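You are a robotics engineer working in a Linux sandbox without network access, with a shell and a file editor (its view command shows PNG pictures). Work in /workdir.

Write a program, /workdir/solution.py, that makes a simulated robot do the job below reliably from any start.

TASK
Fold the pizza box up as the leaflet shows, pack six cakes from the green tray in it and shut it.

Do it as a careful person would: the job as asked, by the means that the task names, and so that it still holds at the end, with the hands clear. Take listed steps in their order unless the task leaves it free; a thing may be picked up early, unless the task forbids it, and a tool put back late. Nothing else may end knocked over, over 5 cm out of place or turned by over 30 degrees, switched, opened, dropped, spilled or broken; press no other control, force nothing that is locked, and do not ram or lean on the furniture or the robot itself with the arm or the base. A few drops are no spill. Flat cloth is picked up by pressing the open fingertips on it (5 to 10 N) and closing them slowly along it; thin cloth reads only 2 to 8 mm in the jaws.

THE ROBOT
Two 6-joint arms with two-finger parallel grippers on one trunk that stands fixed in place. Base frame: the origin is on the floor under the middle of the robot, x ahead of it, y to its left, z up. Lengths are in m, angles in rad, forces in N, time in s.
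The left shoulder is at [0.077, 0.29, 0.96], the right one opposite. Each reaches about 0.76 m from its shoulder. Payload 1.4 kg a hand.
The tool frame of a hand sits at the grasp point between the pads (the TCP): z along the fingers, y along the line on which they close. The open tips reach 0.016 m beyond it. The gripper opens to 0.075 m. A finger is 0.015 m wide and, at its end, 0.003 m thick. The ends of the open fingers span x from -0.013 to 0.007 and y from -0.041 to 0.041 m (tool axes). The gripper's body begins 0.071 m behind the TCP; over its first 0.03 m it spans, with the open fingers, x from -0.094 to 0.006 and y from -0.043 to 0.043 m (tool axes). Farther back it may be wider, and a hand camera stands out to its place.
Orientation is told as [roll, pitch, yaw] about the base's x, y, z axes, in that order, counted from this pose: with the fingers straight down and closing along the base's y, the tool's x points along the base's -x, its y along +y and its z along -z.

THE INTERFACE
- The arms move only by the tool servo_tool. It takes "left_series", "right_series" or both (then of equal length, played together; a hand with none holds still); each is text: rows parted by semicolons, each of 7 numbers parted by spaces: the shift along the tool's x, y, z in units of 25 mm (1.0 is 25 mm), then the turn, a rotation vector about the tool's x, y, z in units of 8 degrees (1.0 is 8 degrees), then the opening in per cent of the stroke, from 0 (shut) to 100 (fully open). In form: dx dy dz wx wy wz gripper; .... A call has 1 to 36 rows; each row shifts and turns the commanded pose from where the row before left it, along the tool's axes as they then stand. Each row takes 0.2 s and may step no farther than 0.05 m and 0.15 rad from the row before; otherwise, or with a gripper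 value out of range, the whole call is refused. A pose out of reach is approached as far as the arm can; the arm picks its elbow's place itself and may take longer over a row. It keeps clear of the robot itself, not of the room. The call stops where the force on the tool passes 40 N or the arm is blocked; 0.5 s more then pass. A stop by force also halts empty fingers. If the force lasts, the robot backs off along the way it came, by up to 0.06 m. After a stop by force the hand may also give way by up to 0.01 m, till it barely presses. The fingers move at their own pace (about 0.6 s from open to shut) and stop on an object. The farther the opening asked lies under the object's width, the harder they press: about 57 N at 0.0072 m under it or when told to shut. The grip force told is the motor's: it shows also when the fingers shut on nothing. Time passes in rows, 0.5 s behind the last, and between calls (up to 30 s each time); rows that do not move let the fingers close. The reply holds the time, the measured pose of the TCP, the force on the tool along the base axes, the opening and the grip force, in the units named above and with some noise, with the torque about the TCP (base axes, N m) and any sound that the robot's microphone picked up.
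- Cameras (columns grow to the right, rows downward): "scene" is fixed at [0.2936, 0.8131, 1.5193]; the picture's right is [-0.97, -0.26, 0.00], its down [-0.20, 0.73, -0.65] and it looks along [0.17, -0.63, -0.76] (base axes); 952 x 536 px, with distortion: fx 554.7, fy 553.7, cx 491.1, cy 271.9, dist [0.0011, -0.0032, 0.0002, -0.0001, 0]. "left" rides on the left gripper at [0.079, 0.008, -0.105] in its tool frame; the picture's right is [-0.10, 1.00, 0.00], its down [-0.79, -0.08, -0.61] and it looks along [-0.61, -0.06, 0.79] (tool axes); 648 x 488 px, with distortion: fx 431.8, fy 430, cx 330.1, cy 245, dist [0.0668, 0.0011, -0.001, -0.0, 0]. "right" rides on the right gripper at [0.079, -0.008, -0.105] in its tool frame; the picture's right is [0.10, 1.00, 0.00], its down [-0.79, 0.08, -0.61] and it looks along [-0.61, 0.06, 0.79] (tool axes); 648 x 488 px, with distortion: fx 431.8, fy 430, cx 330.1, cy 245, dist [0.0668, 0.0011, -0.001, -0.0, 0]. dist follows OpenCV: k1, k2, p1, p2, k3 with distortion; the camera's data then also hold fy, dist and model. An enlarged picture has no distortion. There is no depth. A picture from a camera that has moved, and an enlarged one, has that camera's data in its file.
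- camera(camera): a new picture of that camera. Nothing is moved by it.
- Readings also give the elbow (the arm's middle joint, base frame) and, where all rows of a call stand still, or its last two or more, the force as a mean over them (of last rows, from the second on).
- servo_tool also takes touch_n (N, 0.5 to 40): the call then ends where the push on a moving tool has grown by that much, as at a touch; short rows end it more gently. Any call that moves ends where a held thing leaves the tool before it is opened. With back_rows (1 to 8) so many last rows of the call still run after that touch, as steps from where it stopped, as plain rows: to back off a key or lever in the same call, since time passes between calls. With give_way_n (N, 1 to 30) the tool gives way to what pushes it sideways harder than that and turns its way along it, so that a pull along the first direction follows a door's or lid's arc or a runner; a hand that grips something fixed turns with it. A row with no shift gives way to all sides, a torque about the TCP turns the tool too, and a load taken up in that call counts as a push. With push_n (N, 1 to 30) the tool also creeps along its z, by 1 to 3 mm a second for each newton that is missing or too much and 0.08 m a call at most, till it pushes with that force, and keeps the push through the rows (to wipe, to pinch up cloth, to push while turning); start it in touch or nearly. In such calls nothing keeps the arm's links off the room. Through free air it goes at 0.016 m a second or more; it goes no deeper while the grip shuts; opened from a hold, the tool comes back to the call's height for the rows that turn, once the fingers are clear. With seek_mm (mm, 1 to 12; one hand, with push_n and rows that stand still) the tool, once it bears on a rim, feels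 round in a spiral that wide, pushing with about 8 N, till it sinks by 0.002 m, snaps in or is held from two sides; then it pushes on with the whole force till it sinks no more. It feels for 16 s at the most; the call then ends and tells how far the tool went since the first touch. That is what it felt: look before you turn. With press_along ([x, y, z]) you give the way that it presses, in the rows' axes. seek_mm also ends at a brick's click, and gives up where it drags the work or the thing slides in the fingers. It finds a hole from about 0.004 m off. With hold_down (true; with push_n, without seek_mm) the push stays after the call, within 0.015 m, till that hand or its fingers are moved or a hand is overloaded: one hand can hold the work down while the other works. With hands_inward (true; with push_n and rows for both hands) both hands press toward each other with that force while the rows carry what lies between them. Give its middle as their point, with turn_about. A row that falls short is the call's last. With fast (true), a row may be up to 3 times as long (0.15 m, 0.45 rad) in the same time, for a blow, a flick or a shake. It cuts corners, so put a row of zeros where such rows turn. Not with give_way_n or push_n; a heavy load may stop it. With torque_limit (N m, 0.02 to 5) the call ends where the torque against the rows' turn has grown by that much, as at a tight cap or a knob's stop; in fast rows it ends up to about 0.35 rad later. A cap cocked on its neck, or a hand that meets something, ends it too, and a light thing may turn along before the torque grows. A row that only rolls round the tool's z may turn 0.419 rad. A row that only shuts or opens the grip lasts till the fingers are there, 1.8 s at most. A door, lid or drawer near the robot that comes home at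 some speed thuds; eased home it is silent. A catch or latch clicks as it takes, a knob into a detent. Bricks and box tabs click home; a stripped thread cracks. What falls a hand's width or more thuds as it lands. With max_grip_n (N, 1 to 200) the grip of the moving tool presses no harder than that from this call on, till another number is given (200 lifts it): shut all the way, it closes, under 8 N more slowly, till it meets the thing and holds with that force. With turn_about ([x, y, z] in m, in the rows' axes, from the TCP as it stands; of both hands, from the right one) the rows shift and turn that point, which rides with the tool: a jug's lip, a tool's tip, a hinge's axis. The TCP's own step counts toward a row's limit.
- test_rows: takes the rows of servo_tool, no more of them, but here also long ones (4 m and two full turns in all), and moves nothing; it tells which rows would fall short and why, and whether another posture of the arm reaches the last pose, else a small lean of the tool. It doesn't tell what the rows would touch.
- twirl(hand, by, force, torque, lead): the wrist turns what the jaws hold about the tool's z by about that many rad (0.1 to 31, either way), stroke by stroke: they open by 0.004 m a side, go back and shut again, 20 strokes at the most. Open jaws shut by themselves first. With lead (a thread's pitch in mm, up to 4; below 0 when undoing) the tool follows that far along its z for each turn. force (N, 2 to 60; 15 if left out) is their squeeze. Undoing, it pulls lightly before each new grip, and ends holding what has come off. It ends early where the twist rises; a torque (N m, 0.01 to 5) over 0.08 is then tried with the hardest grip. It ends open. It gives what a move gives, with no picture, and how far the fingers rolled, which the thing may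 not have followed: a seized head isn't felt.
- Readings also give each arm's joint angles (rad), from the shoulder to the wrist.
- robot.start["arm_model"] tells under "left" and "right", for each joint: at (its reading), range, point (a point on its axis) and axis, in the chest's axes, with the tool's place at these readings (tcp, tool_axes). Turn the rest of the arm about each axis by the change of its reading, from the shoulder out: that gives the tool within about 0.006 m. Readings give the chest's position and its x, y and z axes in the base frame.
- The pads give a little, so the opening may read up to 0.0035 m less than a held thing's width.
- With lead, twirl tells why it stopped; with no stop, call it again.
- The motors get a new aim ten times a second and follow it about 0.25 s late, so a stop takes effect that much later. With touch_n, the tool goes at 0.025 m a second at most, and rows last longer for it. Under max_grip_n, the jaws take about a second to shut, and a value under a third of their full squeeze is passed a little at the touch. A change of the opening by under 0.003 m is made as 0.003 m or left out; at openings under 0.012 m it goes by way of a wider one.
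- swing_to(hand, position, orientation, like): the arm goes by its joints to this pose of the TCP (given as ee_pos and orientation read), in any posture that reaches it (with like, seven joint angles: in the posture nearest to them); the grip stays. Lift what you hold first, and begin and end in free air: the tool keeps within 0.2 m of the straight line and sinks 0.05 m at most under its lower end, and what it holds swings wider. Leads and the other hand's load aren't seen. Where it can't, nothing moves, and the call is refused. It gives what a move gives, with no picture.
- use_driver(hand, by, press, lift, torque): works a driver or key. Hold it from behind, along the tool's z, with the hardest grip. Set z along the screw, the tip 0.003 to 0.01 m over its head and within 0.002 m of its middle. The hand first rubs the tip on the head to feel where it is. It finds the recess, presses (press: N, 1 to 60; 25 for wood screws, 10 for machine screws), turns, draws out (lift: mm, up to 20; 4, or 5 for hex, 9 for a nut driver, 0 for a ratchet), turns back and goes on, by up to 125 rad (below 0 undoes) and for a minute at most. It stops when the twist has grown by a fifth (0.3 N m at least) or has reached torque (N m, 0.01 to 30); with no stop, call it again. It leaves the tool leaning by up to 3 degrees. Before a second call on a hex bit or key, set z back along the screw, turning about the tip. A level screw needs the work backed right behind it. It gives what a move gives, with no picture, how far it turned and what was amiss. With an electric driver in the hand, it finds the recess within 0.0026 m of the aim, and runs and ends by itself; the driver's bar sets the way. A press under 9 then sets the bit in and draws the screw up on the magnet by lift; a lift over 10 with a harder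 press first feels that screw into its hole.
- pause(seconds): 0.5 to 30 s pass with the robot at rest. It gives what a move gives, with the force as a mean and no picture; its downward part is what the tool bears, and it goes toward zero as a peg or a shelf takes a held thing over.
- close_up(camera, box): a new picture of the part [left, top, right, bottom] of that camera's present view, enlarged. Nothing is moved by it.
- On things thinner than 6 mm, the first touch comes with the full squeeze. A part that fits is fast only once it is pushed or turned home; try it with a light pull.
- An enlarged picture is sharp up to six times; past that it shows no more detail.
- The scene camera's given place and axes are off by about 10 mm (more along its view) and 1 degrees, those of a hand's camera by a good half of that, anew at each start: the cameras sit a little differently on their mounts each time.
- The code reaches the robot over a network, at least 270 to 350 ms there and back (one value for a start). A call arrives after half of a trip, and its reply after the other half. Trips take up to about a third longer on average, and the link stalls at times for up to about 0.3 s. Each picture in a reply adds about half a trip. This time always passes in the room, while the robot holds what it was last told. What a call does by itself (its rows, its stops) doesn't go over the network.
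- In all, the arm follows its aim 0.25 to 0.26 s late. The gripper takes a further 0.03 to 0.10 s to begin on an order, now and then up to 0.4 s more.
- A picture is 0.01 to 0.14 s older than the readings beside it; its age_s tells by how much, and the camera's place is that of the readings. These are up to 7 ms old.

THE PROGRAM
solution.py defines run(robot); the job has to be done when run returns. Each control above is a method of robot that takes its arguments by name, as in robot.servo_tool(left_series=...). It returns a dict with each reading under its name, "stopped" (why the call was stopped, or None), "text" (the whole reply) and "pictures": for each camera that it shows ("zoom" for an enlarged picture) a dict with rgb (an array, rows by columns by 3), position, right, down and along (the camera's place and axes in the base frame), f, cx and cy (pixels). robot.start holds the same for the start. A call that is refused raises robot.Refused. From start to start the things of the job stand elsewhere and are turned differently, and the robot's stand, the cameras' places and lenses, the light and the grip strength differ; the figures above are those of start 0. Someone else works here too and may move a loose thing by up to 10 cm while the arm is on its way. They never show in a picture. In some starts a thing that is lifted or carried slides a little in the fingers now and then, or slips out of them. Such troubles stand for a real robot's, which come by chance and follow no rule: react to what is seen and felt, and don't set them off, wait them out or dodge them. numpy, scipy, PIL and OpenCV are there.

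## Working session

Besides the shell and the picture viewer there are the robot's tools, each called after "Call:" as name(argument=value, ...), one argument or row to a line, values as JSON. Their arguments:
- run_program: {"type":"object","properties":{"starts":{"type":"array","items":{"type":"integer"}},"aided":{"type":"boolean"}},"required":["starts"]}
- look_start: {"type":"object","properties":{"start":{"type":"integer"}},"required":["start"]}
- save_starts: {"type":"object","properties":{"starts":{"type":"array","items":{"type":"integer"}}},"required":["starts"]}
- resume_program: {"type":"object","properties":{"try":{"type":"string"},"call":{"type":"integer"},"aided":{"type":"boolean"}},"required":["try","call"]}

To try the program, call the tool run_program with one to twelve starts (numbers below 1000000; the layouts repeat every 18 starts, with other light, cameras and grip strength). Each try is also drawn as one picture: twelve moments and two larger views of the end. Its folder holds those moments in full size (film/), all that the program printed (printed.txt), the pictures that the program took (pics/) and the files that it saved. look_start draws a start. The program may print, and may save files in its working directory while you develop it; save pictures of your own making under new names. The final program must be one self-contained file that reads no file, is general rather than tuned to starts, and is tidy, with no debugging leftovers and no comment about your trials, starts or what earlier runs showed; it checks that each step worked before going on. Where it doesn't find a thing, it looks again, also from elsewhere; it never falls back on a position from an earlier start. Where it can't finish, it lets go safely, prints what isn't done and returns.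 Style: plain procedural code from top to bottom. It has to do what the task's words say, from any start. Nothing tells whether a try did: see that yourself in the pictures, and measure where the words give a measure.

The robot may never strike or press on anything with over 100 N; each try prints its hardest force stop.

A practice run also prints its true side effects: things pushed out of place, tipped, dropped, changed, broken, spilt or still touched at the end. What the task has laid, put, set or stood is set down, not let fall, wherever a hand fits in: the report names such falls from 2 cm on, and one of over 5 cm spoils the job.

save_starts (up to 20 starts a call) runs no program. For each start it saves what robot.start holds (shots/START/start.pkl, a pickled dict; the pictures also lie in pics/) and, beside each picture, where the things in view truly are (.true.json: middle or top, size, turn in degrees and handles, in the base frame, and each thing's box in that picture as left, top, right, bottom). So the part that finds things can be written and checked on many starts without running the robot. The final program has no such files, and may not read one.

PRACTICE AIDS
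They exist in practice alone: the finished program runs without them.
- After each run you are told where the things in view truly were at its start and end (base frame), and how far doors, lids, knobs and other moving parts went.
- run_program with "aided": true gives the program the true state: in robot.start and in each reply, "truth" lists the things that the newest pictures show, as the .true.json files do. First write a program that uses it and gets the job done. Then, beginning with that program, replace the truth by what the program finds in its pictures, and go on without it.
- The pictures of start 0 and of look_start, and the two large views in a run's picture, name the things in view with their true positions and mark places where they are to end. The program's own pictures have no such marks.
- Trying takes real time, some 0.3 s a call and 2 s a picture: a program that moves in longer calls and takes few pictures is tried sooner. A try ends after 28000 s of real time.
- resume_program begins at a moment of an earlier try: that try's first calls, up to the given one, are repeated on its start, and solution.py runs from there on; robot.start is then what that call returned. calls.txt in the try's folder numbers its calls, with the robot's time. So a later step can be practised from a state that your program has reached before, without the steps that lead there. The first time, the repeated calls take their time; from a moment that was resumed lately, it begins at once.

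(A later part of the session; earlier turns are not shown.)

Call:
run_program(
  starts=[36,42,44,48,49,52,51,53,47,41,43,40],
  aided=true,
)

```text
start 36: the program ran to its end; ended at 1867 s after 632 calls; force stops 0; side effects: none; picture: runs/082_start36/film.png
truly, at the start (base frame, m): pizza box middle [0.414, 0.237, 0.741], turned -29.0 degrees; cake middle [0.389, -0.087, 0.758], turned 24.0 degrees; pizza box inside top [0.415, 0.238, 0.743], turned -29.0 degrees; cake middle [0.421, -0.158, 0.758], turned 24.0 degrees; cake middle [0.526, -0.196, 0.758], turned 24.0 degrees; cake middle [0.462, -0.054, 0.758], turned 24.0 degrees; cake middle [0.494, -0.125, 0.758], turned 24.0 degrees; cake middle [0.453, -0.229, 0.758], turned 24.0 degrees; pizza box wall top middle [0.347, 0.118, 0.741], turned to -0.0 degrees (shut 90.0, open 0.0); pizza box inner wall middle [0.334, 0.093, 0.741], turned to -0.0 degrees (shut 90.0, open 0.0); pizza box front wall middle [0.361, 0.143, 0.741], turned to -0.0 degrees (shut 90.0, open 0.0); pizza box left front ear middle [0.25, 0.205, 0.741], turned to -0.0 degrees (shut 90.0, open 0.0); pizza box right front ear middle [0.472, 0.081, 0.741], turned to -0.0 degrees (shut 90.0, open 0.0); pizza box left side middle [0.303, 0.299, 0.741], turned to 0.0 degrees (shut 90.0, open 0.0); pizza box right side middle [0.525, 0.175, 0.741], turned to 0.0 degrees (shut 90.0, open 0.0); pizza box back wall middle [0.466, 0.331, 0.741], turned to -0.0 degrees (shut 90.0, open 0.0)
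truly, at the end (base frame, m): green tray middle [0.457, -0.142, 0.747], turned 24.0 degrees; pizza box left back ear middle [0.344, 0.181, 0.766], turned to 89.5 degrees (shut 90.0, open 0.0); pizza box back wall middle [0.415, 0.196, 0.767], turned to 87.6 degrees (shut 90.0, open 0.0)
truly, parts that move: pizza box wall top turns from 90 (shut) to 0 (open) degrees: -0 at the start, -0.2 to 98.6 on the way, 86.1 at the end; pizza box inner wall turns from 90 (shut) to 0 (open) degrees: -0 at the start, -0.1 to 109.6 on the way, 93.1 at the end; pizza box front wall turns from 90 (shut) to 0 (open) degrees: -0 at the start, -5.4 to 90.6 on the way, 89.5 at the end; pizza box left front ear turns from 90 (shut) to 0 (open) degrees: -0 at the start, -74.5 to 139.4 on the way, 89.6 at the end; pizza box right front ear turns from 90 (shut) to 0 (open) degrees: -0 at the start, -37.3 to 140.1 on the way, 89.6 at the end; pizza box left side turns from 90 (shut) to 0 (open) degrees: 0 at the start, 0 to 159.6 on the way, 91 at the end; pizza box right side turns from 90 (shut) to 0 (open) degrees: 0 at the start, 0 to 148.9 on the way, 89.4 at the end; pizza box back wall turns from 90 (shut) to 0 (open) degrees: -0 at the start, -1.8 to 90.5 on the way, 87.6 at the end
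DONE [] 0

start 42: the program ran to its end; ended at 1794 s after 598 calls; force stops 0; side effects: none; picture: runs/082_start42/film.png
truly, at the start (base frame, m): pizza box middle [0.46, 0.164, 0.741], turned 18.0 degrees; cake middle [0.414, -0.158, 0.758], turned 97.0 degrees; pizza box inside top [0.46, 0.165, 0.743], turned 18.0 degrees; cake middle [0.337, -0.168, 0.758], turned 97.0 degrees; cake middle [0.347, -0.248, 0.758], turned 97.0 degrees; cake middle [0.492, -0.149, 0.758], turned 97.0 degrees; cake middle [0.425, -0.238, 0.758], turned 97.0 degrees; cake middle [0.502, -0.228, 0.758], turned 97.0 degrees; pizza box left front ear middle [0.372, 0.023, 0.741], turned to -0.0 degrees (shut 90.0, open 0.0); pizza box left side middle [0.339, 0.125, 0.741], turned to 0.0 degrees (shut 90.0, open 0.0); pizza box left back ear middle [0.307, 0.227, 0.741], turned to 0.0 degrees (shut 90.0, open 0.0); green tray middle [0.42, -0.198, 0.747], turned 97.0 degrees; pizza box front wall middle [0.493, 0.062, 0.741], turned to -0.0 degrees (shut 90.0, open 0.0); pizza box wall top middle [0.501, 0.034, 0.741], turned to -0.0 degrees (shut 90.0, open 0.0); pizza box inner wall middle [0.51, 0.007, 0.741], turned to -0.0 degrees (shut 90.0, open 0.0); pizza box back wall middle [0.428, 0.266, 0.741], turned to -0.0 degrees (shut 90.0, open 0.0)
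truly, at the end (base frame, m): green tray middle [0.42, -0.198, 0.747], turned 97.0 degrees; pizza box back wall middle [0.392, 0.205, 0.767], turned to 87.6 degrees (shut 90.0, open 0.0)
truly, parts that move: pizza box left front ear turns from 90 (shut) to 0 (open) degrees: -0 at the start, -73.4 to 139.4 on the way, 89.6 at the end; pizza box left side turns from 90 (shut) to 0 (open) degrees: 0 at the start, 0 to 159.3 on the way, 91.1 at the end; pizza box left back ear turns from 90 (shut) to 0 (open) degrees: 0 at the start, -41.4 to 154.7 on the way, 89.5 at the end; pizza box front wall turns from 90 (shut) to 0 (open) degrees: -0 at the start, -5.7 to 90.6 on the way, 89.5 at the end; pizza box wall top turns from 90 (shut) to 0 (open) degrees: -0 at the start, -0.2 to 98.4 on the way, 81.1 at the end; pizza box inner wall turns from 90 (shut) to 0 (open) degrees: -0 at the start, -0 to 109.6 on the way, 98 at the end; pizza box back wall turns from 90 (shut) to 0 (open) degrees: -0 at the start, -2 to 90.5 on the way, 87.6 at the end; pizza box right side turns from 90 (shut) to 0 (open) degrees: 0 at the start, 0 to 158.5 on the way, 89.5 at the end
DONE [] 0

start 44: the program ran to its end; ended at 2359 s after 793 calls; force stops 0; side effects: none; picture: runs/082_start44/film.png
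truly, at the start (base frame, m): pizza box middle [0.434, 0.252, 0.741], turned 27.0 degrees; cake middle [0.398, -0.003, 0.758], turned 121.0 degrees; pizza box inside top [0.434, 0.253, 0.743], turned 27.0 degrees; cake middle [0.264, -0.083, 0.758], turned 121.0 degrees; cake middle [0.372, -0.112, 0.758], turned 121.0 degrees; cake middle [0.439, -0.072, 0.758], turned 121.0 degrees; cake middle [0.331, -0.043, 0.758], turned 121.0 degrees; cake middle [0.305, -0.152, 0.758], turned 121.0 degrees; green tray middle [0.351, -0.077, 0.747], turned 121.0 degrees; pizza box left side middle [0.321, 0.195, 0.741], turned to 0.0 degrees (shut 90.0, open 0.0); pizza box left front ear middle [0.369, 0.099, 0.741], turned to -0.0 degrees (shut 90.0, open 0.0); pizza box left back ear middle [0.273, 0.291, 0.741], turned to 0.0 degrees (shut 90.0, open 0.0); pizza box front wall middle [0.482, 0.156, 0.741], turned to -0.0 degrees (shut 90.0, open 0.0); pizza box wall top middle [0.495, 0.13, 0.741], turned to -0.0 degrees (shut 90.0, open 0.0); pizza box back wall middle [0.386, 0.348, 0.741], turned to -0.0 degrees (shut 90.0, open 0.0); pizza box inner wall middle [0.508, 0.105, 0.741], turned to -0.0 degrees (shut 90.0, open 0.0)
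truly, at the end (base frame, m): pizza box left back ear middle [0.364, 0.27, 0.767], turned to 89.5 degrees (shut 90.0, open 0.0); pizza box back wall middle [0.437, 0.268, 0.767], turned to 87.6 degrees (shut 90.0, open 0.0); pizza box left lid wing middle [0.334, 0.198, 0.771], turned to 91.4 degrees (shut 90.0, open 0.0); pizza box left side middle [0.329, 0.194, 0.767], turned to 90.3 degrees (shut 90.0, open 0.0); green tray middle [0.347, -0.079, 0.747], turned 123.0 degrees; pizza box lid middle [0.43, 0.193, 0.791], turned to 93.7 degrees (shut 90.0, open 0.0)
truly, parts that move: pizza box left side turns from 90 (shut) to 0 (open) degrees: 0 at the start, 0 to 156.4 on the way, 90.3 at the end; pizza box left front ear turns from 90 (shut) to 0 (open) degrees: -0 at the start, -63.3 to 140.1 on the way, 89.6 at the end; pizza box left back ear turns from 90 (shut) to 0 (open) degrees: 0 at the start, -63.3 to 156.3 on the way, 89.5 at the end; pizza box front wall turns from 90 (shut) to 0 (open) degrees: -0 at the start, -4.2 to 90.6 on the way, 89.5 at the end; pizza box wall top turns from 90 (shut) to 0 (open) degrees: -0 at the start, -0.2 to 97.1 on the way, 84.2 at the end; pizza box back wall turns from 90 (shut) to 0 (open) degrees: -0 at the start, -1.8 to 90.5 on the way, 87.6 at the end; pizza box inner wall turns from 90 (shut) to 0 (open) degrees: -0 at the start, -0 to 109.4 on the way, 95 at the end; pizza box right side turns from 90 (shut) to 0 (open) degrees: 0 at the start, 0 to 159.2 on the way, 89.5 at the end
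DONE ['TROUBLE the finger jammed on the edge', 'AGAIN folding the near side', 'AGAIN folding the front wall', 'AGAIN folding the front wall', 'TROUBLE the wall is not in the fingers', 'AGAIN folding the near wing', 'AGAIN packing the cakes', 'AGAIN packing the cakes'] 12

start 48: the program ran to its end; ended at 1959 s after 650 calls; force stops 0; side effects: none; picture: runs/082_start48/film.png
truly, at the start (base frame, m): pizza box middle [0.39, 0.241, 0.741], turned -6.0 degrees; cake middle [0.362, -0.163, 0.758], turned 41.0 degrees; pizza box inside top [0.391, 0.242, 0.743], turned -6.0 degrees; cake middle [0.423, -0.11, 0.758], turned 41.0 degrees; cake middle [0.525, -0.228, 0.758], turned 41.0 degrees; cake middle [0.464, -0.281, 0.758], turned 41.0 degrees; cake middle [0.474, -0.169, 0.758], turned 41.0 degrees; cake middle [0.413, -0.222, 0.758], turned 41.0 degrees; pizza box left front ear middle [0.252, 0.148, 0.741], turned to -0.0 degrees (shut 90.0, open 0.0); pizza box inner wall middle [0.372, 0.077, 0.741], turned to -0.0 degrees (shut 90.0, open 0.0); pizza box wall top middle [0.375, 0.105, 0.741], turned to -0.0 degrees (shut 90.0, open 0.0); pizza box front wall middle [0.378, 0.134, 0.741], turned to -0.0 degrees (shut 90.0, open 0.0); green tray middle [0.444, -0.195, 0.747], turned 41.0 degrees; pizza box left side middle [0.264, 0.255, 0.741], turned to 0.0 degrees (shut 90.0, open 0.0); pizza box right front ear middle [0.504, 0.12, 0.741], turned to -0.0 degrees (shut 90.0, open 0.0); pizza box left back ear middle [0.276, 0.361, 0.741], turned to 0.0 degrees (shut 90.0, open 0.0)
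truly, at the end (base frame, m): green tray middle [0.444, -0.195, 0.747], turned 41.0 degrees; pizza box back wall middle [0.404, 0.192, 0.767], turned to 87.5 degrees (shut 90.0, open 0.0)
truly, parts that move: pizza box left front ear turns from 90 (shut) to 0 (open) degrees: -0 at the start, -75.6 to 138.5 on the way, 89.6 at the end; pizza box inner wall turns from 90 (shut) to 0 (open) degrees: -0 at the start, -0 to 109.1 on the way, 89.8 at the end; pizza box wall top turns from 90 (shut) to 0 (open) degrees: -0 at the start, -0.8 to 98.3 on the way, 89.4 at the end; pizza box front wall turns from 90 (shut) to 0 (open) degrees: -0 at the start, -4.7 to 90.5 on the way, 89.4 at the end; pizza box left side turns from 90 (shut) to 0 (open) degrees: 0 at the start, 0 to 160 on the way, 90.1 at the end; pizza box right front ear turns from 90 (shut) to 0 (open) degrees: -0 at the start, -71.2 to 139.9 on the way, 89.6 at the end; pizza box left back ear turns from 90 (shut) to 0 (open) degrees: 0 at the start, -43.1 to 156.7 on the way, 89.5 at the end; pizza box back wall turns from 90 (shut) to 0 (open) degrees: -0 at the start, -1.8 to 90.5 on the way, 87.5 at the end
DONE ['AGAIN folding the far front ear'] 1

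start 49: the program ran to its end; ended at 1840 s after 625 calls; force stops 0; side effects: rice cake0 broken; picture: runs/082_start49/film.png
truly, at the start (base frame, m): pizza box middle [0.354, 0.139, 0.741], turned -16.0 degrees; cake middle [0.415, -0.194, 0.758], turned 158.0 degrees; pizza box inside top [0.355, 0.141, 0.743], turned -16.0 degrees; cake middle [0.312, -0.238, 0.758], turned 158.0 degrees; cake middle [0.358, -0.34, 0.758], turned 158.0 degrees; cake middle [0.387, -0.267, 0.758], turned 158.0 degrees; cake middle [0.284, -0.31, 0.758], turned 158.0 degrees; cake middle [0.341, -0.165, 0.758], turned 158.0 degrees; pizza box wall top middle [0.316, 0.008, 0.741], turned to -0.0 degrees (shut 90.0, open 0.0); pizza box front wall middle [0.324, 0.036, 0.741], turned to -0.0 degrees (shut 90.0, open 0.0); pizza box inner wall middle [0.308, -0.019, 0.741], turned to -0.0 degrees (shut 90.0, open 0.0); pizza box left front ear middle [0.202, 0.072, 0.741], turned to -0.0 degrees (shut 90.0, open 0.0); pizza box left side middle [0.232, 0.175, 0.741], turned to 0.0 degrees (shut 90.0, open 0.0); green tray middle [0.35, -0.252, 0.747], turned 158.0 degrees; pizza box right front ear middle [0.446, 0.0, 0.741], turned to -0.0 degrees (shut 90.0, open 0.0); pizza box right side middle [0.476, 0.104, 0.741], turned to 0.0 degrees (shut 90.0, open 0.0)
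truly, at the end (base frame, m): green tray middle [0.35, -0.252, 0.747], turned 158.0 degrees; pizza box left back ear middle [0.327, 0.185, 0.766], turned to 89.5 degrees (shut 90.0, open 0.0); pizza box back wall middle [0.398, 0.202, 0.767], turned to 87.6 degrees (shut 90.0, open 0.0)
truly, parts that move: pizza box wall top turns from 90 (shut) to 0 (open) degrees: -0 at the start, -0.2 to 98.6 on the way, 84 at the end; pizza box front wall turns from 90 (shut) to 0 (open) degrees: -0 at the start, -3.4 to 90.6 on the way, 89.5 at the end; pizza box inner wall turns from 90 (shut) to 0 (open) degrees: -0 at the start, -0 to 109.7 on the way, 95.2 at the end; pizza box left front ear turns from 90 (shut) to 0 (open) degrees: -0 at the start, -75.2 to 139 on the way, 89.6 at the end; pizza box left side turns from 90 (shut) to 0 (open) degrees: 0 at the start, 0 to 159.9 on the way, 91.1 at the end; pizza box right front ear turns from 90 (shut) to 0 (open) degrees: -0 at the start, -58.2 to 134.7 on the way, 89.6 at the end; pizza box right side turns from 90 (shut) to 0 (open) degrees: 0 at the start, 0 to 154.7 on the way, 89.5 at the end; pizza box back wall turns from 90 (shut) to 0 (open) degrees: -0 at the start, -2.1 to 90.5 on the way, 87.6 at the end
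DONE [] 0

start 52: the program ran to its end; ended at 1858 s after 629 calls; force stops 0; side effects: none; picture: runs/082_start52/film.png
truly, at the start (base frame, m): pizza box middle [0.448, 0.204, 0.741], turned 4.0 degrees; cake middle [0.502, -0.138, 0.758], turned -174.0 degrees; pizza box inside top [0.448, 0.206, 0.743], turned 4.0 degrees; cake middle [0.43, -0.224, 0.758], turned -174.0 degrees; cake middle [0.51, -0.216, 0.758], turned -174.0 degrees; cake middle [0.422, -0.147, 0.758], turned -174.0 degrees; cake middle [0.414, -0.069, 0.758], turned -174.0 degrees; cake middle [0.494, -0.061, 0.758], turned -174.0 degrees; pizza box left front ear middle [0.329, 0.089, 0.741], turned to -0.0 degrees (shut 90.0, open 0.0); green tray middle [0.462, -0.143, 0.747], turned -174.0 degrees; pizza box left side middle [0.322, 0.196, 0.741], turned to 0.0 degrees (shut 90.0, open 0.0); pizza box front wall middle [0.455, 0.097, 0.741], turned to -0.0 degrees (shut 90.0, open 0.0); pizza box wall top middle [0.457, 0.068, 0.741], turned to -0.0 degrees (shut 90.0, open 0.0); pizza box inner wall middle [0.459, 0.04, 0.741], turned to -0.0 degrees (shut 90.0, open 0.0); pizza box left back ear middle [0.315, 0.302, 0.741], turned to 0.0 degrees (shut 90.0, open 0.0); pizza box back wall middle [0.441, 0.311, 0.741], turned to -0.0 degrees (shut 90.0, open 0.0)
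truly, at the end (base frame, m): green tray middle [0.462, -0.143, 0.747], turned -174.0 degrees; pizza box left back ear middle [0.343, 0.18, 0.767], turned to 89.5 degrees (shut 90.0, open 0.0); pizza box back wall middle [0.414, 0.192, 0.767], turned to 87.6 degrees (shut 90.0, open 0.0)
truly, parts that move: pizza box left front ear turns from 90 (shut) to 0 (open) degrees: -0 at the start, -75.3 to 138.7 on the way, 89.6 at the end; pizza box left side turns from 90 (shut) to 0 (open) degrees: 0 at the start, -0.1 to 159.9 on the way, 90.9 at the end; pizza box front wall turns from 90 (shut) to 0 (open) degrees: -0 at the start, -4.6 to 90.6 on the way, 89.5 at the end; pizza box wall top turns from 90 (shut) to 0 (open) degrees: -0 at the start, -0.2 to 97.9 on the way, 82.9 at the end; pizza box inner wall turns from 90 (shut) to 0 (open) degrees: -0 at the start, -0.1 to 109.1 on the way, 96.2 at the end; pizza box left back ear turns from 90 (shut) to 0 (open) degrees: 0 at the start, -42.8 to 156.8 on the way, 89.5 at the end; pizza box back wall turns from 90 (shut) to 0 (open) degrees: -0 at the start, -1.8 to 90.5 on the way, 87.6 at the end; pizza box right side turns from 90 (shut) to 0 (open) degrees: 0 at the start, -0.1 to 152.1 on the way, 89.6 at the end
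DONE [] 0

start 51: the program ran to its end; ended at 1339 s after 465 calls; force stops 0; side effects: none; picture: runs/082_start51/film.png
truly, at the start (base frame, m): pizza box middle [0.48, 0.308, 0.741], turned 8.0 degrees; cake middle [0.551, -0.14, 0.758], turned -9.0 degrees; pizza box inside top [0.48, 0.31, 0.743], turned 8.0 degrees; cake middle [0.563, -0.063, 0.758], turned -9.0 degrees; cake middle [0.472, -0.128, 0.758], turned -9.0 degrees; cake middle [0.576, 0.014, 0.758], turned -9.0 degrees; cake middle [0.497, 0.026, 0.758], turned -9.0 degrees; cake middle [0.485, -0.051, 0.758], turned -9.0 degrees; pizza box left front ear middle [0.37, 0.183, 0.741], turned to -0.0 degrees (shut 90.0, open 0.0); pizza box left side middle [0.354, 0.289, 0.741], turned to 0.0 degrees (shut 90.0, open 0.0); pizza box wall top middle [0.5, 0.173, 0.741], turned to -0.0 degrees (shut 90.0, open 0.0); pizza box front wall middle [0.496, 0.202, 0.741], turned to -0.0 degrees (shut 90.0, open 0.0); pizza box inner wall middle [0.504, 0.145, 0.741], turned to -0.0 degrees (shut 90.0, open 0.0); pizza box left back ear middle [0.339, 0.395, 0.741], turned to 0.0 degrees (shut 90.0, open 0.0); green tray middle [0.524, -0.057, 0.747], turned -9.0 degrees; pizza box back wall middle [0.464, 0.414, 0.741], turned to -0.0 degrees (shut 90.0, open 0.0)
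truly, at the end (base frame, m): pizza box middle [0.409, 0.32, 0.741], turned 0.0 degrees; cake middle [0.551, -0.141, 0.758], turned -9.0 degrees; pizza box inside top [0.409, 0.321, 0.743], turned 0.0 degrees; cake middle [0.564, -0.064, 0.758], turned -9.0 degrees; cake middle [0.472, -0.128, 0.758], turned -9.0 degrees; cake middle [0.576, 0.013, 0.758], turned -9.0 degrees; cake middle [0.497, 0.026, 0.758], turned -9.0 degrees; cake middle [0.485, -0.051, 0.758], turned -9.0 degrees; pizza box left back ear middle [0.301, 0.427, 0.767], turned to -10.9 degrees (shut 90.0, open 0.0); pizza box left lid wing middle [0.294, 0.533, 0.742], turned to 0.1 degrees (shut 90.0, open 0.0); pizza box left side middle [0.306, 0.32, 0.767], turned to 86.4 degrees (shut 90.0, open 0.0); pizza box lid middle [0.411, 0.529, 0.741], turned to -0.0 degrees (shut 90.0, open 0.0); pizza box back wall middle [0.41, 0.427, 0.741], turned to 0.0 degrees (shut 90.0, open 0.0); pizza box lid flap middle [0.411, 0.627, 0.742], turned to 0.1 degrees (shut 90.0, open 0.0); pizza box left front ear middle [0.335, 0.238, 0.769], turned to 82.9 degrees (shut 90.0, open 0.0); pizza box right back ear middle [0.517, 0.425, 0.767], turned to -12.3 degrees (shut 90.0, open 0.0)
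truly, parts that move: pizza box left front ear turns from 90 (shut) to 0 (open) degrees: -0 at the start, -25.2 to 139.2 on the way, 82.9 at the end; pizza box left side turns from 90 (shut) to 0 (open) degrees: 0 at the start, 0 to 145.2 on the way, 86.4 at the end; pizza box wall top turns from 90 (shut) to 0 (open) degrees: -0 at the start, -0.1 to 96.7 on the way, 55.8 at the end; pizza box front wall turns from 90 (shut) to 0 (open) degrees: -0 at the start, -4 to 90.7 on the way, 39.1 at the end; pizza box inner wall turns from 90 (shut) to 0 (open) degrees: -0 at the start, -0.7 to 13.4 on the way, 1.5 at the end; pizza box left back ear turns from 90 (shut) to 0 (open) degrees: 0 at the start, -25.1 to 0 on the way, -10.9 at the end; pizza box back wall turns from 90 (shut) to 0 (open) degrees: -0 at the start, -1.7 to 7.6 on the way, 0 at the end; pizza box right front ear turns from 90 (shut) to 0 (open) degrees: -0 at the start, -69.9 to 134.6 on the way, 86.4 at the end
raise the front wall and roll it over ['TROUBLE the front wall is not up', 'AGAIN rolling over the front wall', 'AGAIN rolling over the front wall', 'TROUBLE the front wall is not up', 'AGAIN rolling over the front wall', 'TROUBLE the inner wall did not go down', 'TROUBLE final rolling over the front wall'] 7

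start 53: the program ran to its end; ended at 2334 s after 776 calls; force stops 0; side effects: none; picture: runs/082_start53/film.png
truly, at the start (base frame, m): pizza box middle [0.348, 0.176, 0.741], turned -9.0 degrees; cake middle [0.471, -0.21, 0.758], turned 103.0 degrees; pizza box inside top [0.348, 0.177, 0.743], turned -9.0 degrees; cake middle [0.453, -0.132, 0.758], turned 103.0 degrees; cake middle [0.318, -0.245, 0.758], turned 103.0 degrees; cake middle [0.394, -0.228, 0.758], turned 103.0 degrees; cake middle [0.301, -0.167, 0.758], turned 103.0 degrees; cake middle [0.377, -0.15, 0.758], turned 103.0 degrees; pizza box inner wall middle [0.323, 0.013, 0.741], turned to -0.0 degrees (shut 90.0, open 0.0); pizza box wall top middle [0.327, 0.041, 0.741], turned to -0.0 degrees (shut 90.0, open 0.0); pizza box front wall middle [0.332, 0.07, 0.741], turned to -0.0 degrees (shut 90.0, open 0.0); green tray middle [0.386, -0.189, 0.747], turned 103.0 degrees; pizza box left front ear middle [0.206, 0.089, 0.741], turned to -0.0 degrees (shut 90.0, open 0.0); pizza box left side middle [0.222, 0.195, 0.741], turned to 0.0 degrees (shut 90.0, open 0.0); pizza box right front ear middle [0.457, 0.05, 0.741], turned to -0.0 degrees (shut 90.0, open 0.0); pizza box right side middle [0.474, 0.156, 0.741], turned to 0.0 degrees (shut 90.0, open 0.0)
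truly, at the end (base frame, m): pizza box middle [0.393, 0.193, 0.741], turned -4.0 degrees; cake middle [0.46, 0.225, 0.757], turned 101.0 degrees; pizza box inside top [0.393, 0.195, 0.743], turned -4.0 degrees; cake middle [0.405, 0.222, 0.757], turned 105.0 degrees; cake middle [0.342, 0.231, 0.757], turned 105.0 degrees; cake middle [0.451, 0.171, 0.757], turned 139.0 degrees; cake middle [0.392, 0.171, 0.757], turned 131.0 degrees; cake middle [0.337, 0.171, 0.757], turned 44.0 degrees; pizza box left lid wing middle [0.312, 0.404, 0.785], turned to 91.7 degrees (shut 90.0, open 0.0); pizza box lid flap middle [0.413, 0.463, 0.804], turned to 101.8 degrees (shut 90.0, open 0.0); pizza box lid middle [0.408, 0.399, 0.765], turned to 10.5 degrees (shut 90.0, open 0.0); pizza box left back ear middle [0.326, 0.283, 0.767], turned to 76.2 degrees (shut 90.0, open 0.0); green tray middle [0.386, -0.189, 0.747], turned 103.0 degrees; pizza box right lid wing middle [0.504, 0.39, 0.785], turned to 92.3 degrees (shut 90.0, open 0.0); pizza box back wall middle [0.401, 0.3, 0.744], turned to 4.5 degrees (shut 90.0, open 0.0); pizza box left side middle [0.292, 0.201, 0.767], turned to 89.9 degrees (shut 90.0, open 0.0)
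truly, parts that move: pizza box inner wall turns from 90 (shut) to 0 (open) degrees: -0 at the start, -0 to 110.1 on the way, 100.6 at the end; pizza box wall top turns from 90 (shut) to 0 (open) degrees: -0 at the start, -0.6 to 98.1 on the way, 78.4 at the end; pizza box front wall turns from 90 (shut) to 0 (open) degrees: -0 at the start, -5.7 to 90.6 on the way, 89.6 at the end; pizza box left front ear turns from 90 (shut) to 0 (open) degrees: -0 at the start, -75.2 to 139.5 on the way, 89.6 at the end; pizza box left side turns from 90 (shut) to 0 (open) degrees: 0 at the start, 0 to 159.8 on the way, 89.9 at the end; pizza box right front ear turns from 90 (shut) to 0 (open) degrees: -0 at the start, -67.6 to 134.9 on the way, 89.6 at the end; pizza box right side turns from 90 (shut) to 0 (open) degrees: 0 at the start, 0 to 157.6 on the way, 88.7 at the end; pizza box left back ear turns from 90 (shut) to 0 (open) degrees: 0 at the start, -51.8 to 130.6 on the way, 76.2 at the end
shut the lid ['TROUBLE the near back ear is not in the fingers', 'TROUBLE the near wing is not in the fingers', 'AGAIN folding the near wing', 'TROUBLE the box slides away', 'AGAIN shutting the lid', 'AGAIN shutting the lid', 'AGAIN shutting the lid', 'TROUBLE final shutting the lid'] 8

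start 47: the program ran to its end; ended at 1824 s after 610 calls; force stops 0; side effects: none; picture: runs/082_start47/film.png
truly, at the start (base frame, m): pizza box middle [0.358, 0.257, 0.741], turned -18.0 degrees; cake middle [0.365, -0.071, 0.758], turned -70.0 degrees; pizza box inside top [0.359, 0.259, 0.743], turned -18.0 degrees; cake middle [0.318, -0.173, 0.758], turned -70.0 degrees; cake middle [0.291, -0.098, 0.758], turned -70.0 degrees; cake middle [0.438, -0.045, 0.758], turned -70.0 degrees; cake middle [0.465, -0.12, 0.758], turned -70.0 degrees; cake middle [0.392, -0.146, 0.758], turned -70.0 degrees; pizza box wall top middle [0.315, 0.128, 0.741], turned to -0.0 degrees (shut 90.0, open 0.0); pizza box inner wall middle [0.306, 0.101, 0.741], turned to -0.0 degrees (shut 90.0, open 0.0); pizza box front wall middle [0.324, 0.156, 0.741], turned to -0.0 degrees (shut 90.0, open 0.0); pizza box left front ear middle [0.204, 0.196, 0.741], turned to -0.0 degrees (shut 90.0, open 0.0); pizza box right front ear middle [0.445, 0.115, 0.741], turned to -0.0 degrees (shut 90.0, open 0.0); green tray middle [0.378, -0.109, 0.747], turned -70.0 degrees; pizza box left side middle [0.238, 0.298, 0.741], turned to 0.0 degrees (shut 90.0, open 0.0); pizza box right side middle [0.479, 0.217, 0.741], turned to 0.0 degrees (shut 90.0, open 0.0)
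truly, at the end (base frame, m): green tray middle [0.378, -0.109, 0.747], turned -70.0 degrees; pizza box left back ear middle [0.332, 0.196, 0.766], turned to 89.5 degrees (shut 90.0, open 0.0); pizza box back wall middle [0.403, 0.211, 0.767], turned to 87.6 degrees (shut 90.0, open 0.0)
truly, parts that move: pizza box wall top turns from 90 (shut) to 0 (open) degrees: -0 at the start, -0.3 to 98.6 on the way, 83.3 at the end; pizza box inner wall turns from 90 (shut) to 0 (open) degrees: -0 at the start, -0 to 108.8 on the way, 95.9 at the end; pizza box front wall turns from 90 (shut) to 0 (open) degrees: -0 at the start, -4.6 to 90.6 on the way, 89.5 at the end; pizza box left front ear turns from 90 (shut) to 0 (open) degrees: -0 at the start, -74.3 to 139.6 on the way, 89.6 at the end; pizza box right front ear turns from 90 (shut) to 0 (open) degrees: -0 at the start, -60.7 to 133.2 on the way, 89.6 at the end; pizza box left side turns from 90 (shut) to 0 (open) degrees: 0 at the start, 0 to 159.6 on the way, 91.4 at the end; pizza box right side turns from 90 (shut) to 0 (open) degrees: 0 at the start, 0 to 155.5 on the way, 89.5 at the end; pizza box left back ear turns from 90 (shut) to 0 (open) degrees: 0 at the start, -74.3 to 155.7 on the way, 89.5 at the end
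DONE [] 0

start 41: the program ran to its end; ended at 2135 s after 738 calls; force stops 0; side effects: none; picture: runs/082_start41/film.png
truly, at the start (base frame, m): pizza box middle [0.493, 0.153, 0.741], turned 8.0 degrees; cake middle [0.525, -0.312, 0.758], turned 1.0 degrees; pizza box inside top [0.493, 0.155, 0.743], turned 8.0 degrees; cake middle [0.524, -0.234, 0.758], turned 1.0 degrees; cake middle [0.445, -0.313, 0.758], turned 1.0 degrees; cake middle [0.443, -0.157, 0.758], turned 1.0 degrees; cake middle [0.523, -0.156, 0.758], turned 1.0 degrees; cake middle [0.444, -0.235, 0.758], turned 1.0 degrees; pizza box left front ear middle [0.383, 0.029, 0.741], turned to -0.0 degrees (shut 90.0, open 0.0); pizza box left side middle [0.367, 0.135, 0.741], turned to 0.0 degrees (shut 90.0, open 0.0); green tray middle [0.484, -0.235, 0.747], turned 1.0 degrees; pizza box left back ear middle [0.352, 0.241, 0.741], turned to 0.0 degrees (shut 90.0, open 0.0); pizza box front wall middle [0.508, 0.047, 0.741], turned to -0.0 degrees (shut 90.0, open 0.0); pizza box wall top middle [0.512, 0.018, 0.741], turned to -0.0 degrees (shut 90.0, open 0.0); pizza box inner wall middle [0.516, -0.01, 0.741], turned to -0.0 degrees (shut 90.0, open 0.0); pizza box back wall middle [0.478, 0.259, 0.741], turned to -0.0 degrees (shut 90.0, open 0.0)
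truly, at the end (base frame, m): pizza box middle [0.414, 0.111, 0.741], turned 3.0 degrees; cake middle [0.362, 0.15, 0.757], turned 40.0 degrees; cake middle [0.364, 0.084, 0.757], turned 59.0 degrees; green tray middle [0.484, -0.235, 0.747], turned 1.0 degrees; pizza box left lid wing middle [0.314, 0.171, 0.85], turned to 92.0 degrees (shut 90.0, open 0.0); pizza box lid middle [0.409, 0.195, 0.854], turned to 58.1 degrees (shut 90.0, open 0.0); pizza box lid flap middle [0.412, 0.15, 0.936], turned to 37.7 degrees (shut 90.0, open 0.0); pizza box left back ear middle [0.337, 0.186, 0.767], turned to 89.6 degrees (shut 90.0, open 0.0); pizza box back wall middle [0.409, 0.208, 0.762], turned to 53.2 degrees (shut 90.0, open 0.0)
truly, parts that move: pizza box left front ear turns from 90 (shut) to 0 (open) degrees: -0 at the start, -72.5 to 139.9 on the way, 89.6 at the end; pizza box left side turns from 90 (shut) to 0 (open) degrees: 0 at the start, -0.1 to 159 on the way, 90.9 at the end; pizza box left back ear turns from 90 (shut) to 0 (open) degrees: 0 at the start, -72.4 to 155.9 on the way, 89.6 at the end; pizza box front wall turns from 90 (shut) to 0 (open) degrees: -0 at the start, -7.1 to 90.6 on the way, 89.5 at the end; pizza box wall top turns from 90 (shut) to 0 (open) degrees: -0 at the start, -0.4 to 97.4 on the way, 83.8 at the end; pizza box inner wall turns from 90 (shut) to 0 (open) degrees: -0 at the start, -0.1 to 109.4 on the way, 95.3 at the end; pizza box back wall turns from 90 (shut) to 0 (open) degrees: -0 at the start, -1.9 to 90.6 on the way, 53.2 at the end; pizza box right side turns from 90 (shut) to 0 (open) degrees: 0 at the start, 0 to 158.2 on the way, 89.1 at the end
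shut the lid ['TROUBLE no cake is in the fingers', 'AGAIN packing the cakes', 'TROUBLE the cake is not where it was', 'AGAIN packing the cakes', 'AGAIN shutting the lid', 'AGAIN shutting the lid', 'AGAIN shutting the lid', 'TROUBLE final shutting the lid'] 8

start 43: the program ran to its end; ended at 1832 s after 622 calls; force stops 0; side effects: none; picture: runs/082_start43/film.png
truly, at the start (base frame, m): pizza box middle [0.417, 0.197, 0.741], turned -2.0 degrees; cake middle [0.347, -0.119, 0.758], turned -135.0 degrees; pizza box inside top [0.417, 0.198, 0.743], turned -2.0 degrees; cake middle [0.402, -0.174, 0.758], turned -135.0 degrees; cake middle [0.514, -0.172, 0.758], turned -135.0 degrees; cake middle [0.403, -0.062, 0.758], turned -135.0 degrees; cake middle [0.458, -0.117, 0.758], turned -135.0 degrees; cake middle [0.458, -0.229, 0.758], turned -135.0 degrees; pizza box left front ear middle [0.287, 0.093, 0.741], turned to -0.0 degrees (shut 90.0, open 0.0); pizza box front wall middle [0.414, 0.089, 0.741], turned to -0.0 degrees (shut 90.0, open 0.0); pizza box wall top middle [0.413, 0.061, 0.741], turned to -0.0 degrees (shut 90.0, open 0.0); pizza box inner wall middle [0.412, 0.032, 0.741], turned to -0.0 degrees (shut 90.0, open 0.0); pizza box left side middle [0.29, 0.2, 0.741], turned to 0.0 degrees (shut 90.0, open 0.0); green tray middle [0.43, -0.146, 0.747], turned -135.0 degrees; pizza box right front ear middle [0.541, 0.086, 0.741], turned to -0.0 degrees (shut 90.0, open 0.0); pizza box left back ear middle [0.293, 0.307, 0.741], turned to 0.0 degrees (shut 90.0, open 0.0)
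truly, at the end (base frame, m): green tray middle [0.414, -0.155, 0.747], turned -128.0 degrees; pizza box back wall middle [0.406, 0.191, 0.767], turned to 87.6 degrees (shut 90.0, open 0.0)
truly, parts that move: pizza box left front ear turns from 90 (shut) to 0 (open) degrees: -0 at the start, -75.6 to 139.7 on the way, 89.6 at the end; pizza box front wall turns from 90 (shut) to 0 (open) degrees: -0 at the start, -7.1 to 90.5 on the way, 89.5 at the end; pizza box wall top turns from 90 (shut) to 0 (open) degrees: -0 at the start, -0.3 to 98.5 on the way, 84.4 at the end; pizza box inner wall turns from 90 (shut) to 0 (open) degrees: -0 at the start, -0 to 110.1 on the way, 94.8 at the end; pizza box left side turns from 90 (shut) to 0 (open) degrees: 0 at the start, 0 to 160 on the way, 91.1 at the end; pizza box right front ear turns from 90 (shut) to 0 (open) degrees: -0 at the start, -72.6 to 140.1 on the way, 89.6 at the end; pizza box left back ear turns from 90 (shut) to 0 (open) degrees: 0 at the start, -75.6 to 156 on the way, 89.5 at the end; pizza box back wall turns from 90 (shut) to 0 (open) degrees: -0 at the start, -3.1 to 90.5 on the way, 87.6 at the end
DONE ['TROUBLE the cake is not where it was', 'AGAIN packing the cakes', 'TROUBLE the cake is not where it was', 'AGAIN packing the cakes'] 4

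start 40: the program ran to its end; ended at 1863 s after 633 calls; force stops 0; side effects: none; picture: runs/082_start40/film.png
truly, at the start (base frame, m): pizza box middle [0.489, 0.273, 0.741], turned -5.0 degrees; cake middle [0.54, -0.038, 0.758], turned -58.0 degrees; pizza box inside top [0.489, 0.275, 0.743], turned -5.0 degrees; cake middle [0.449, -0.188, 0.758], turned -58.0 degrees; cake middle [0.582, -0.106, 0.758], turned -58.0 degrees; cake middle [0.473, -0.079, 0.758], turned -58.0 degrees; cake middle [0.515, -0.147, 0.758], turned -58.0 degrees; cake middle [0.407, -0.12, 0.758], turned -58.0 degrees; pizza box left front ear middle [0.352, 0.177, 0.741], turned to -0.0 degrees (shut 90.0, open 0.0); pizza box inner wall middle [0.474, 0.109, 0.741], turned to -0.0 degrees (shut 90.0, open 0.0); pizza box wall top middle [0.476, 0.137, 0.741], turned to -0.0 degrees (shut 90.0, open 0.0); pizza box left side middle [0.362, 0.284, 0.741], turned to 0.0 degrees (shut 90.0, open 0.0); pizza box front wall middle [0.479, 0.166, 0.741], turned to -0.0 degrees (shut 90.0, open 0.0); pizza box left back ear middle [0.372, 0.391, 0.741], turned to 0.0 degrees (shut 90.0, open 0.0); pizza box right front ear middle [0.605, 0.154, 0.741], turned to -0.0 degrees (shut 90.0, open 0.0); green tray middle [0.494, -0.113, 0.747], turned -58.0 degrees
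truly, at the end (base frame, m): pizza box left back ear middle [0.329, 0.193, 0.766], turned to 89.5 degrees (shut 90.0, open 0.0); pizza box back wall middle [0.401, 0.204, 0.767], turned to 87.6 degrees (shut 90.0, open 0.0); green tray middle [0.494, -0.113, 0.747], turned -58.0 degrees; pizza box left lid wing middle [0.311, 0.117, 0.771], turned to 91.2 degrees (shut 90.0, open 0.0)
truly, parts that move: pizza box left front ear turns from 90 (shut) to 0 (open) degrees: -0 at the start, -75.5 to 140 on the way, 89.6 at the end; pizza box inner wall turns from 90 (shut) to 0 (open) degrees: -0 at the start, -0 to 109.1 on the way, 95.1 at the end; pizza box wall top turns from 90 (shut) to 0 (open) degrees: -0 at the start, -0.5 to 98.2 on the way, 84 at the end; pizza box left side turns from 90 (shut) to 0 (open) degrees: 0 at the start, -0.1 to 159.9 on the way, 91.1 at the end; pizza box front wall turns from 90 (shut) to 0 (open) degrees: -0 at the start, -4.7 to 90.6 on the way, 89.5 at the end; pizza box left back ear turns from 90 (shut) to 0 (open) degrees: 0 at the start, -75.4 to 156.4 on the way, 89.5 at the end; pizza box right front ear turns from 90 (shut) to 0 (open) degrees: -0 at the start, -54.8 to 133.4 on the way, 89.6 at the end; pizza box back wall turns from 90 (shut) to 0 (open) degrees: -0 at the start, -1.7 to 90.5 on the way, 87.6 at the end
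DONE ['TROUBLE no cake is in the fingers', 'AGAIN packing the cakes'] 2
```

```bash
cd /workdir && grep -n "def pack_cake" dev/two.py && sed -n '/^def find_cakes/,$p' dev/two.py | head -420
```

```text
716:def pack_cake():
```

```bash
cd /workdir && sed -n '/=== packing/,$p' runs/082_start49/dbg.txt | cut -c1-250 | head -150; cat runs/082_start49/printed.txt | tail -5; ls runs/082_start49
```

```text
=== packing the cakes try 0 t=1499 call 494 real 1682 cpu 202
cake 0.593 right [ 337. -170.] 36 15 -15
  cakes 3 of 5 [(-2, -1), (-2, 0), (-3, 1)] in []
cake t=1514 LF=66 | [-117 -273   11] d[-4 -1 -1] r[-1  1  0] F[-2 -1  1] g43
set t=1526  | [54 32  4] d[-4 -3 -8] r[-2  1  0] F[2 2 2] g39
  cakes 1 of 5 [(-3, -5)] in [(49, 31)]
=== packing the cakes try 0 t=1530 call 506 real 1709 cpu 204
cake 0.601 right [ 407. -197.] 30 0 -15
  cakes 2 of 5 [(-4, -5), (-3, -4)] in []
cake t=1543  | [ -46 -316   11] d[-4  0 -1] r[0 0 1] F[ 0 -1  2] g41
set t=1550  | [ 0 34  9] d[-1 -1 -3] r[-1  0  0] F[0 0 4] g32
  cakes 2 of 5 [(-1, -3), (-2, -4)] in [(-1, 34), (50, 31)]
=== packing the cakes try 0 t=1554 call 517 real 1731 cpu 207
cake 0.606 right [ 308. -243.] 18 30 0
  cakes 3 of 6 [(-4, -3), (-3, -2), (-4, -1)] in []
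cake t=1567  | [-154 -345   11] d[-2  0 -1] r[-1  1  0] F[-1  0  0] g41
set t=1575  | [-56  33  12] d[0 0 0] r[-1  0  0] F[ 0 -1  2] g37
  cakes 3 of 5 [(-1, -1), (-2, -2), (-2, -2)] in [(-55, 33), (-2, 35), (50, 33)]
=== packing the cakes try 0 t=1579 call 528 real 1751 cpu 208
cake 0.585 right [ 378. -272.] 24 0 15
  cakes 2 of 5 [(-4, -4), (-3, -4)] in []
cake t=1592  | [ -83 -385   12] d[-2  0  0] r[0 0 0] F[-1 -1  1] g41
set t=1600  | [ 54 -26  10] d[-3 -1 -2] r[-1  1  0] F[-3 -1  0] g38
  cakes 3 of 5 [(1, -6), (3, -4), (2, -6)] in [(54, -32), (-51, 29), (54, 29)]
locate () [1.12]
  seen [414. 118.   7.] err [ 2.   0.7 -0.4] 
  cakes 4 of 5 [(0, -1), (2, 0), (1, 0), (1, -1)] in [(54, -29), (-52, 32), (2, 35), (54, 33)]
  cakes 2 of 5 [(0, -3), (0, -8)] in [(53, -36)]
  cakes 2 of 6 [(-1, -4), (-1, -4)] in []
=== packing the cakes try 0 t=1634 call 551 real 1794 cpu 212
cake 0.604 right [ 351. -347.] 18 0 0
  cakes 1 of 6 [(-4, -4)] in []
cake t=1645  | [-119 -455   12] d[0 0 0] r[0 0 0] F[-2  1  2] g39
set t=1653  | [ -2 -28   6] d[-2 -2 -6] r[0 1 0] F[-1 -2  0] g38
  cakes 5 of 5 [(-2, -2), (-3, -3), (0, -2), (-1, -2), (-2, -3)] in [(-4, -30), (51, -31), (-54, 31), (0, 33), (51, 30)]
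=== packing the cakes try 0 t=1657 call 562 real 1812 cpu 213
cake 0.609 right [ 277. -317.] 6 -45 -90
  cakes 1 of 6 [(-3, -5)] in []
cake t=1669  | [-192 -416   10] d[-2  0 -2] r[0 0 0] F[0 0 0] g41
set t=1678  | [-59 -27   5] d[-2 -3 -6] r[-1  0  0] F[-2 -2  0] g38
  cakes 5 of 6 [(1, 1), (0, 1), (1, 0), (0, 0), (-1, -1)] in [(-59, -27), (-6, -33), (-56, 28), (-2, 30), (49, 27)]
locate ('back wall', 'lid') [1.02]
  seen [411. 114.   6.] err [2.6 2.3 0.3] BW 18/18 L 40/40
=== shutting the lid try 0 t=1695 call 578 real 1849 cpu 221
TIGHT route left -9
up [108.  16.] [ 3 32] F[1 0] t=1743 box 415,121,7/0 L=41 BW=19
up [68. 27.] [ 2 32] F[2 1] t=1746 box 415,122,7/0 L=72 BW=26
up [38. 32.] [-1 32] F[2 1] t=1749 box 414,126,8/0 L=70 BW=46
up [20. 33.] [-1 32] F[4 1] t=1752 box 415,125,8/0 BW=69 L=57
up [ 9. 32.] [-2 33] F[10  3] t=1754 box 414,125,8/0 FW=90 BW=90
up [ 9. 34.] [-2 33] F[8 3] t=1757 box 412,126,9/1 L=67
tuck (25, 42) d[-1. -1.] g50/50 N0.0 [ 8. 36.] [  3 108] F[3 0] t=1782 box 411,121,9/0 BW=85 L=70 NBE=91 FBE=89
tuck (25, 85) d[-1. -7.] g39/39 N1.1 [ 7. 37.] [-10  87] F[1 1] t=1787 box 411,120,9/0 LF=93 L=73
tuck (24, 118) d[  7. -13.] g28/29 N1.5 [ 7. 37.] [-16  75] F[3 0] t=1791 box 411,121,10/0 LF=115 L=77 NBE=89
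tuck (11, 114) d[ 1. -8.] g28/30 N0.0 [ 7. 37.] [-16  48] F[4 5] t=1794 box 412,122,10/0 LF=120 BW=87 L=85
tuck (12, 30) d[ 1. -7.] g52/52 N0.1 [ 7. 38.] [17 70] F[1 0] t=1799 box 412,121,10/0 LF=91
home t=1804 box 412,120,10/0 LF=87 L=93 | [ -4 150  90] d[ 0  1 -1] r[1 0 1] F[-1  0  0] g75 | [ -8 -65  46] d[-8  8 -4] r[1 1 1] F[1 0 1] g70
locate ('back wall', 'lid') [1.18]
  seen [408. 118.  10.] err [ 2.3  1.7 -0.2] BW 90/88 L 92/94 FBE 79/90
DONE [] 0
calls.txt
dbg.txt
film
film.png
log.pkl
pics
printed.txt
solution.py
```

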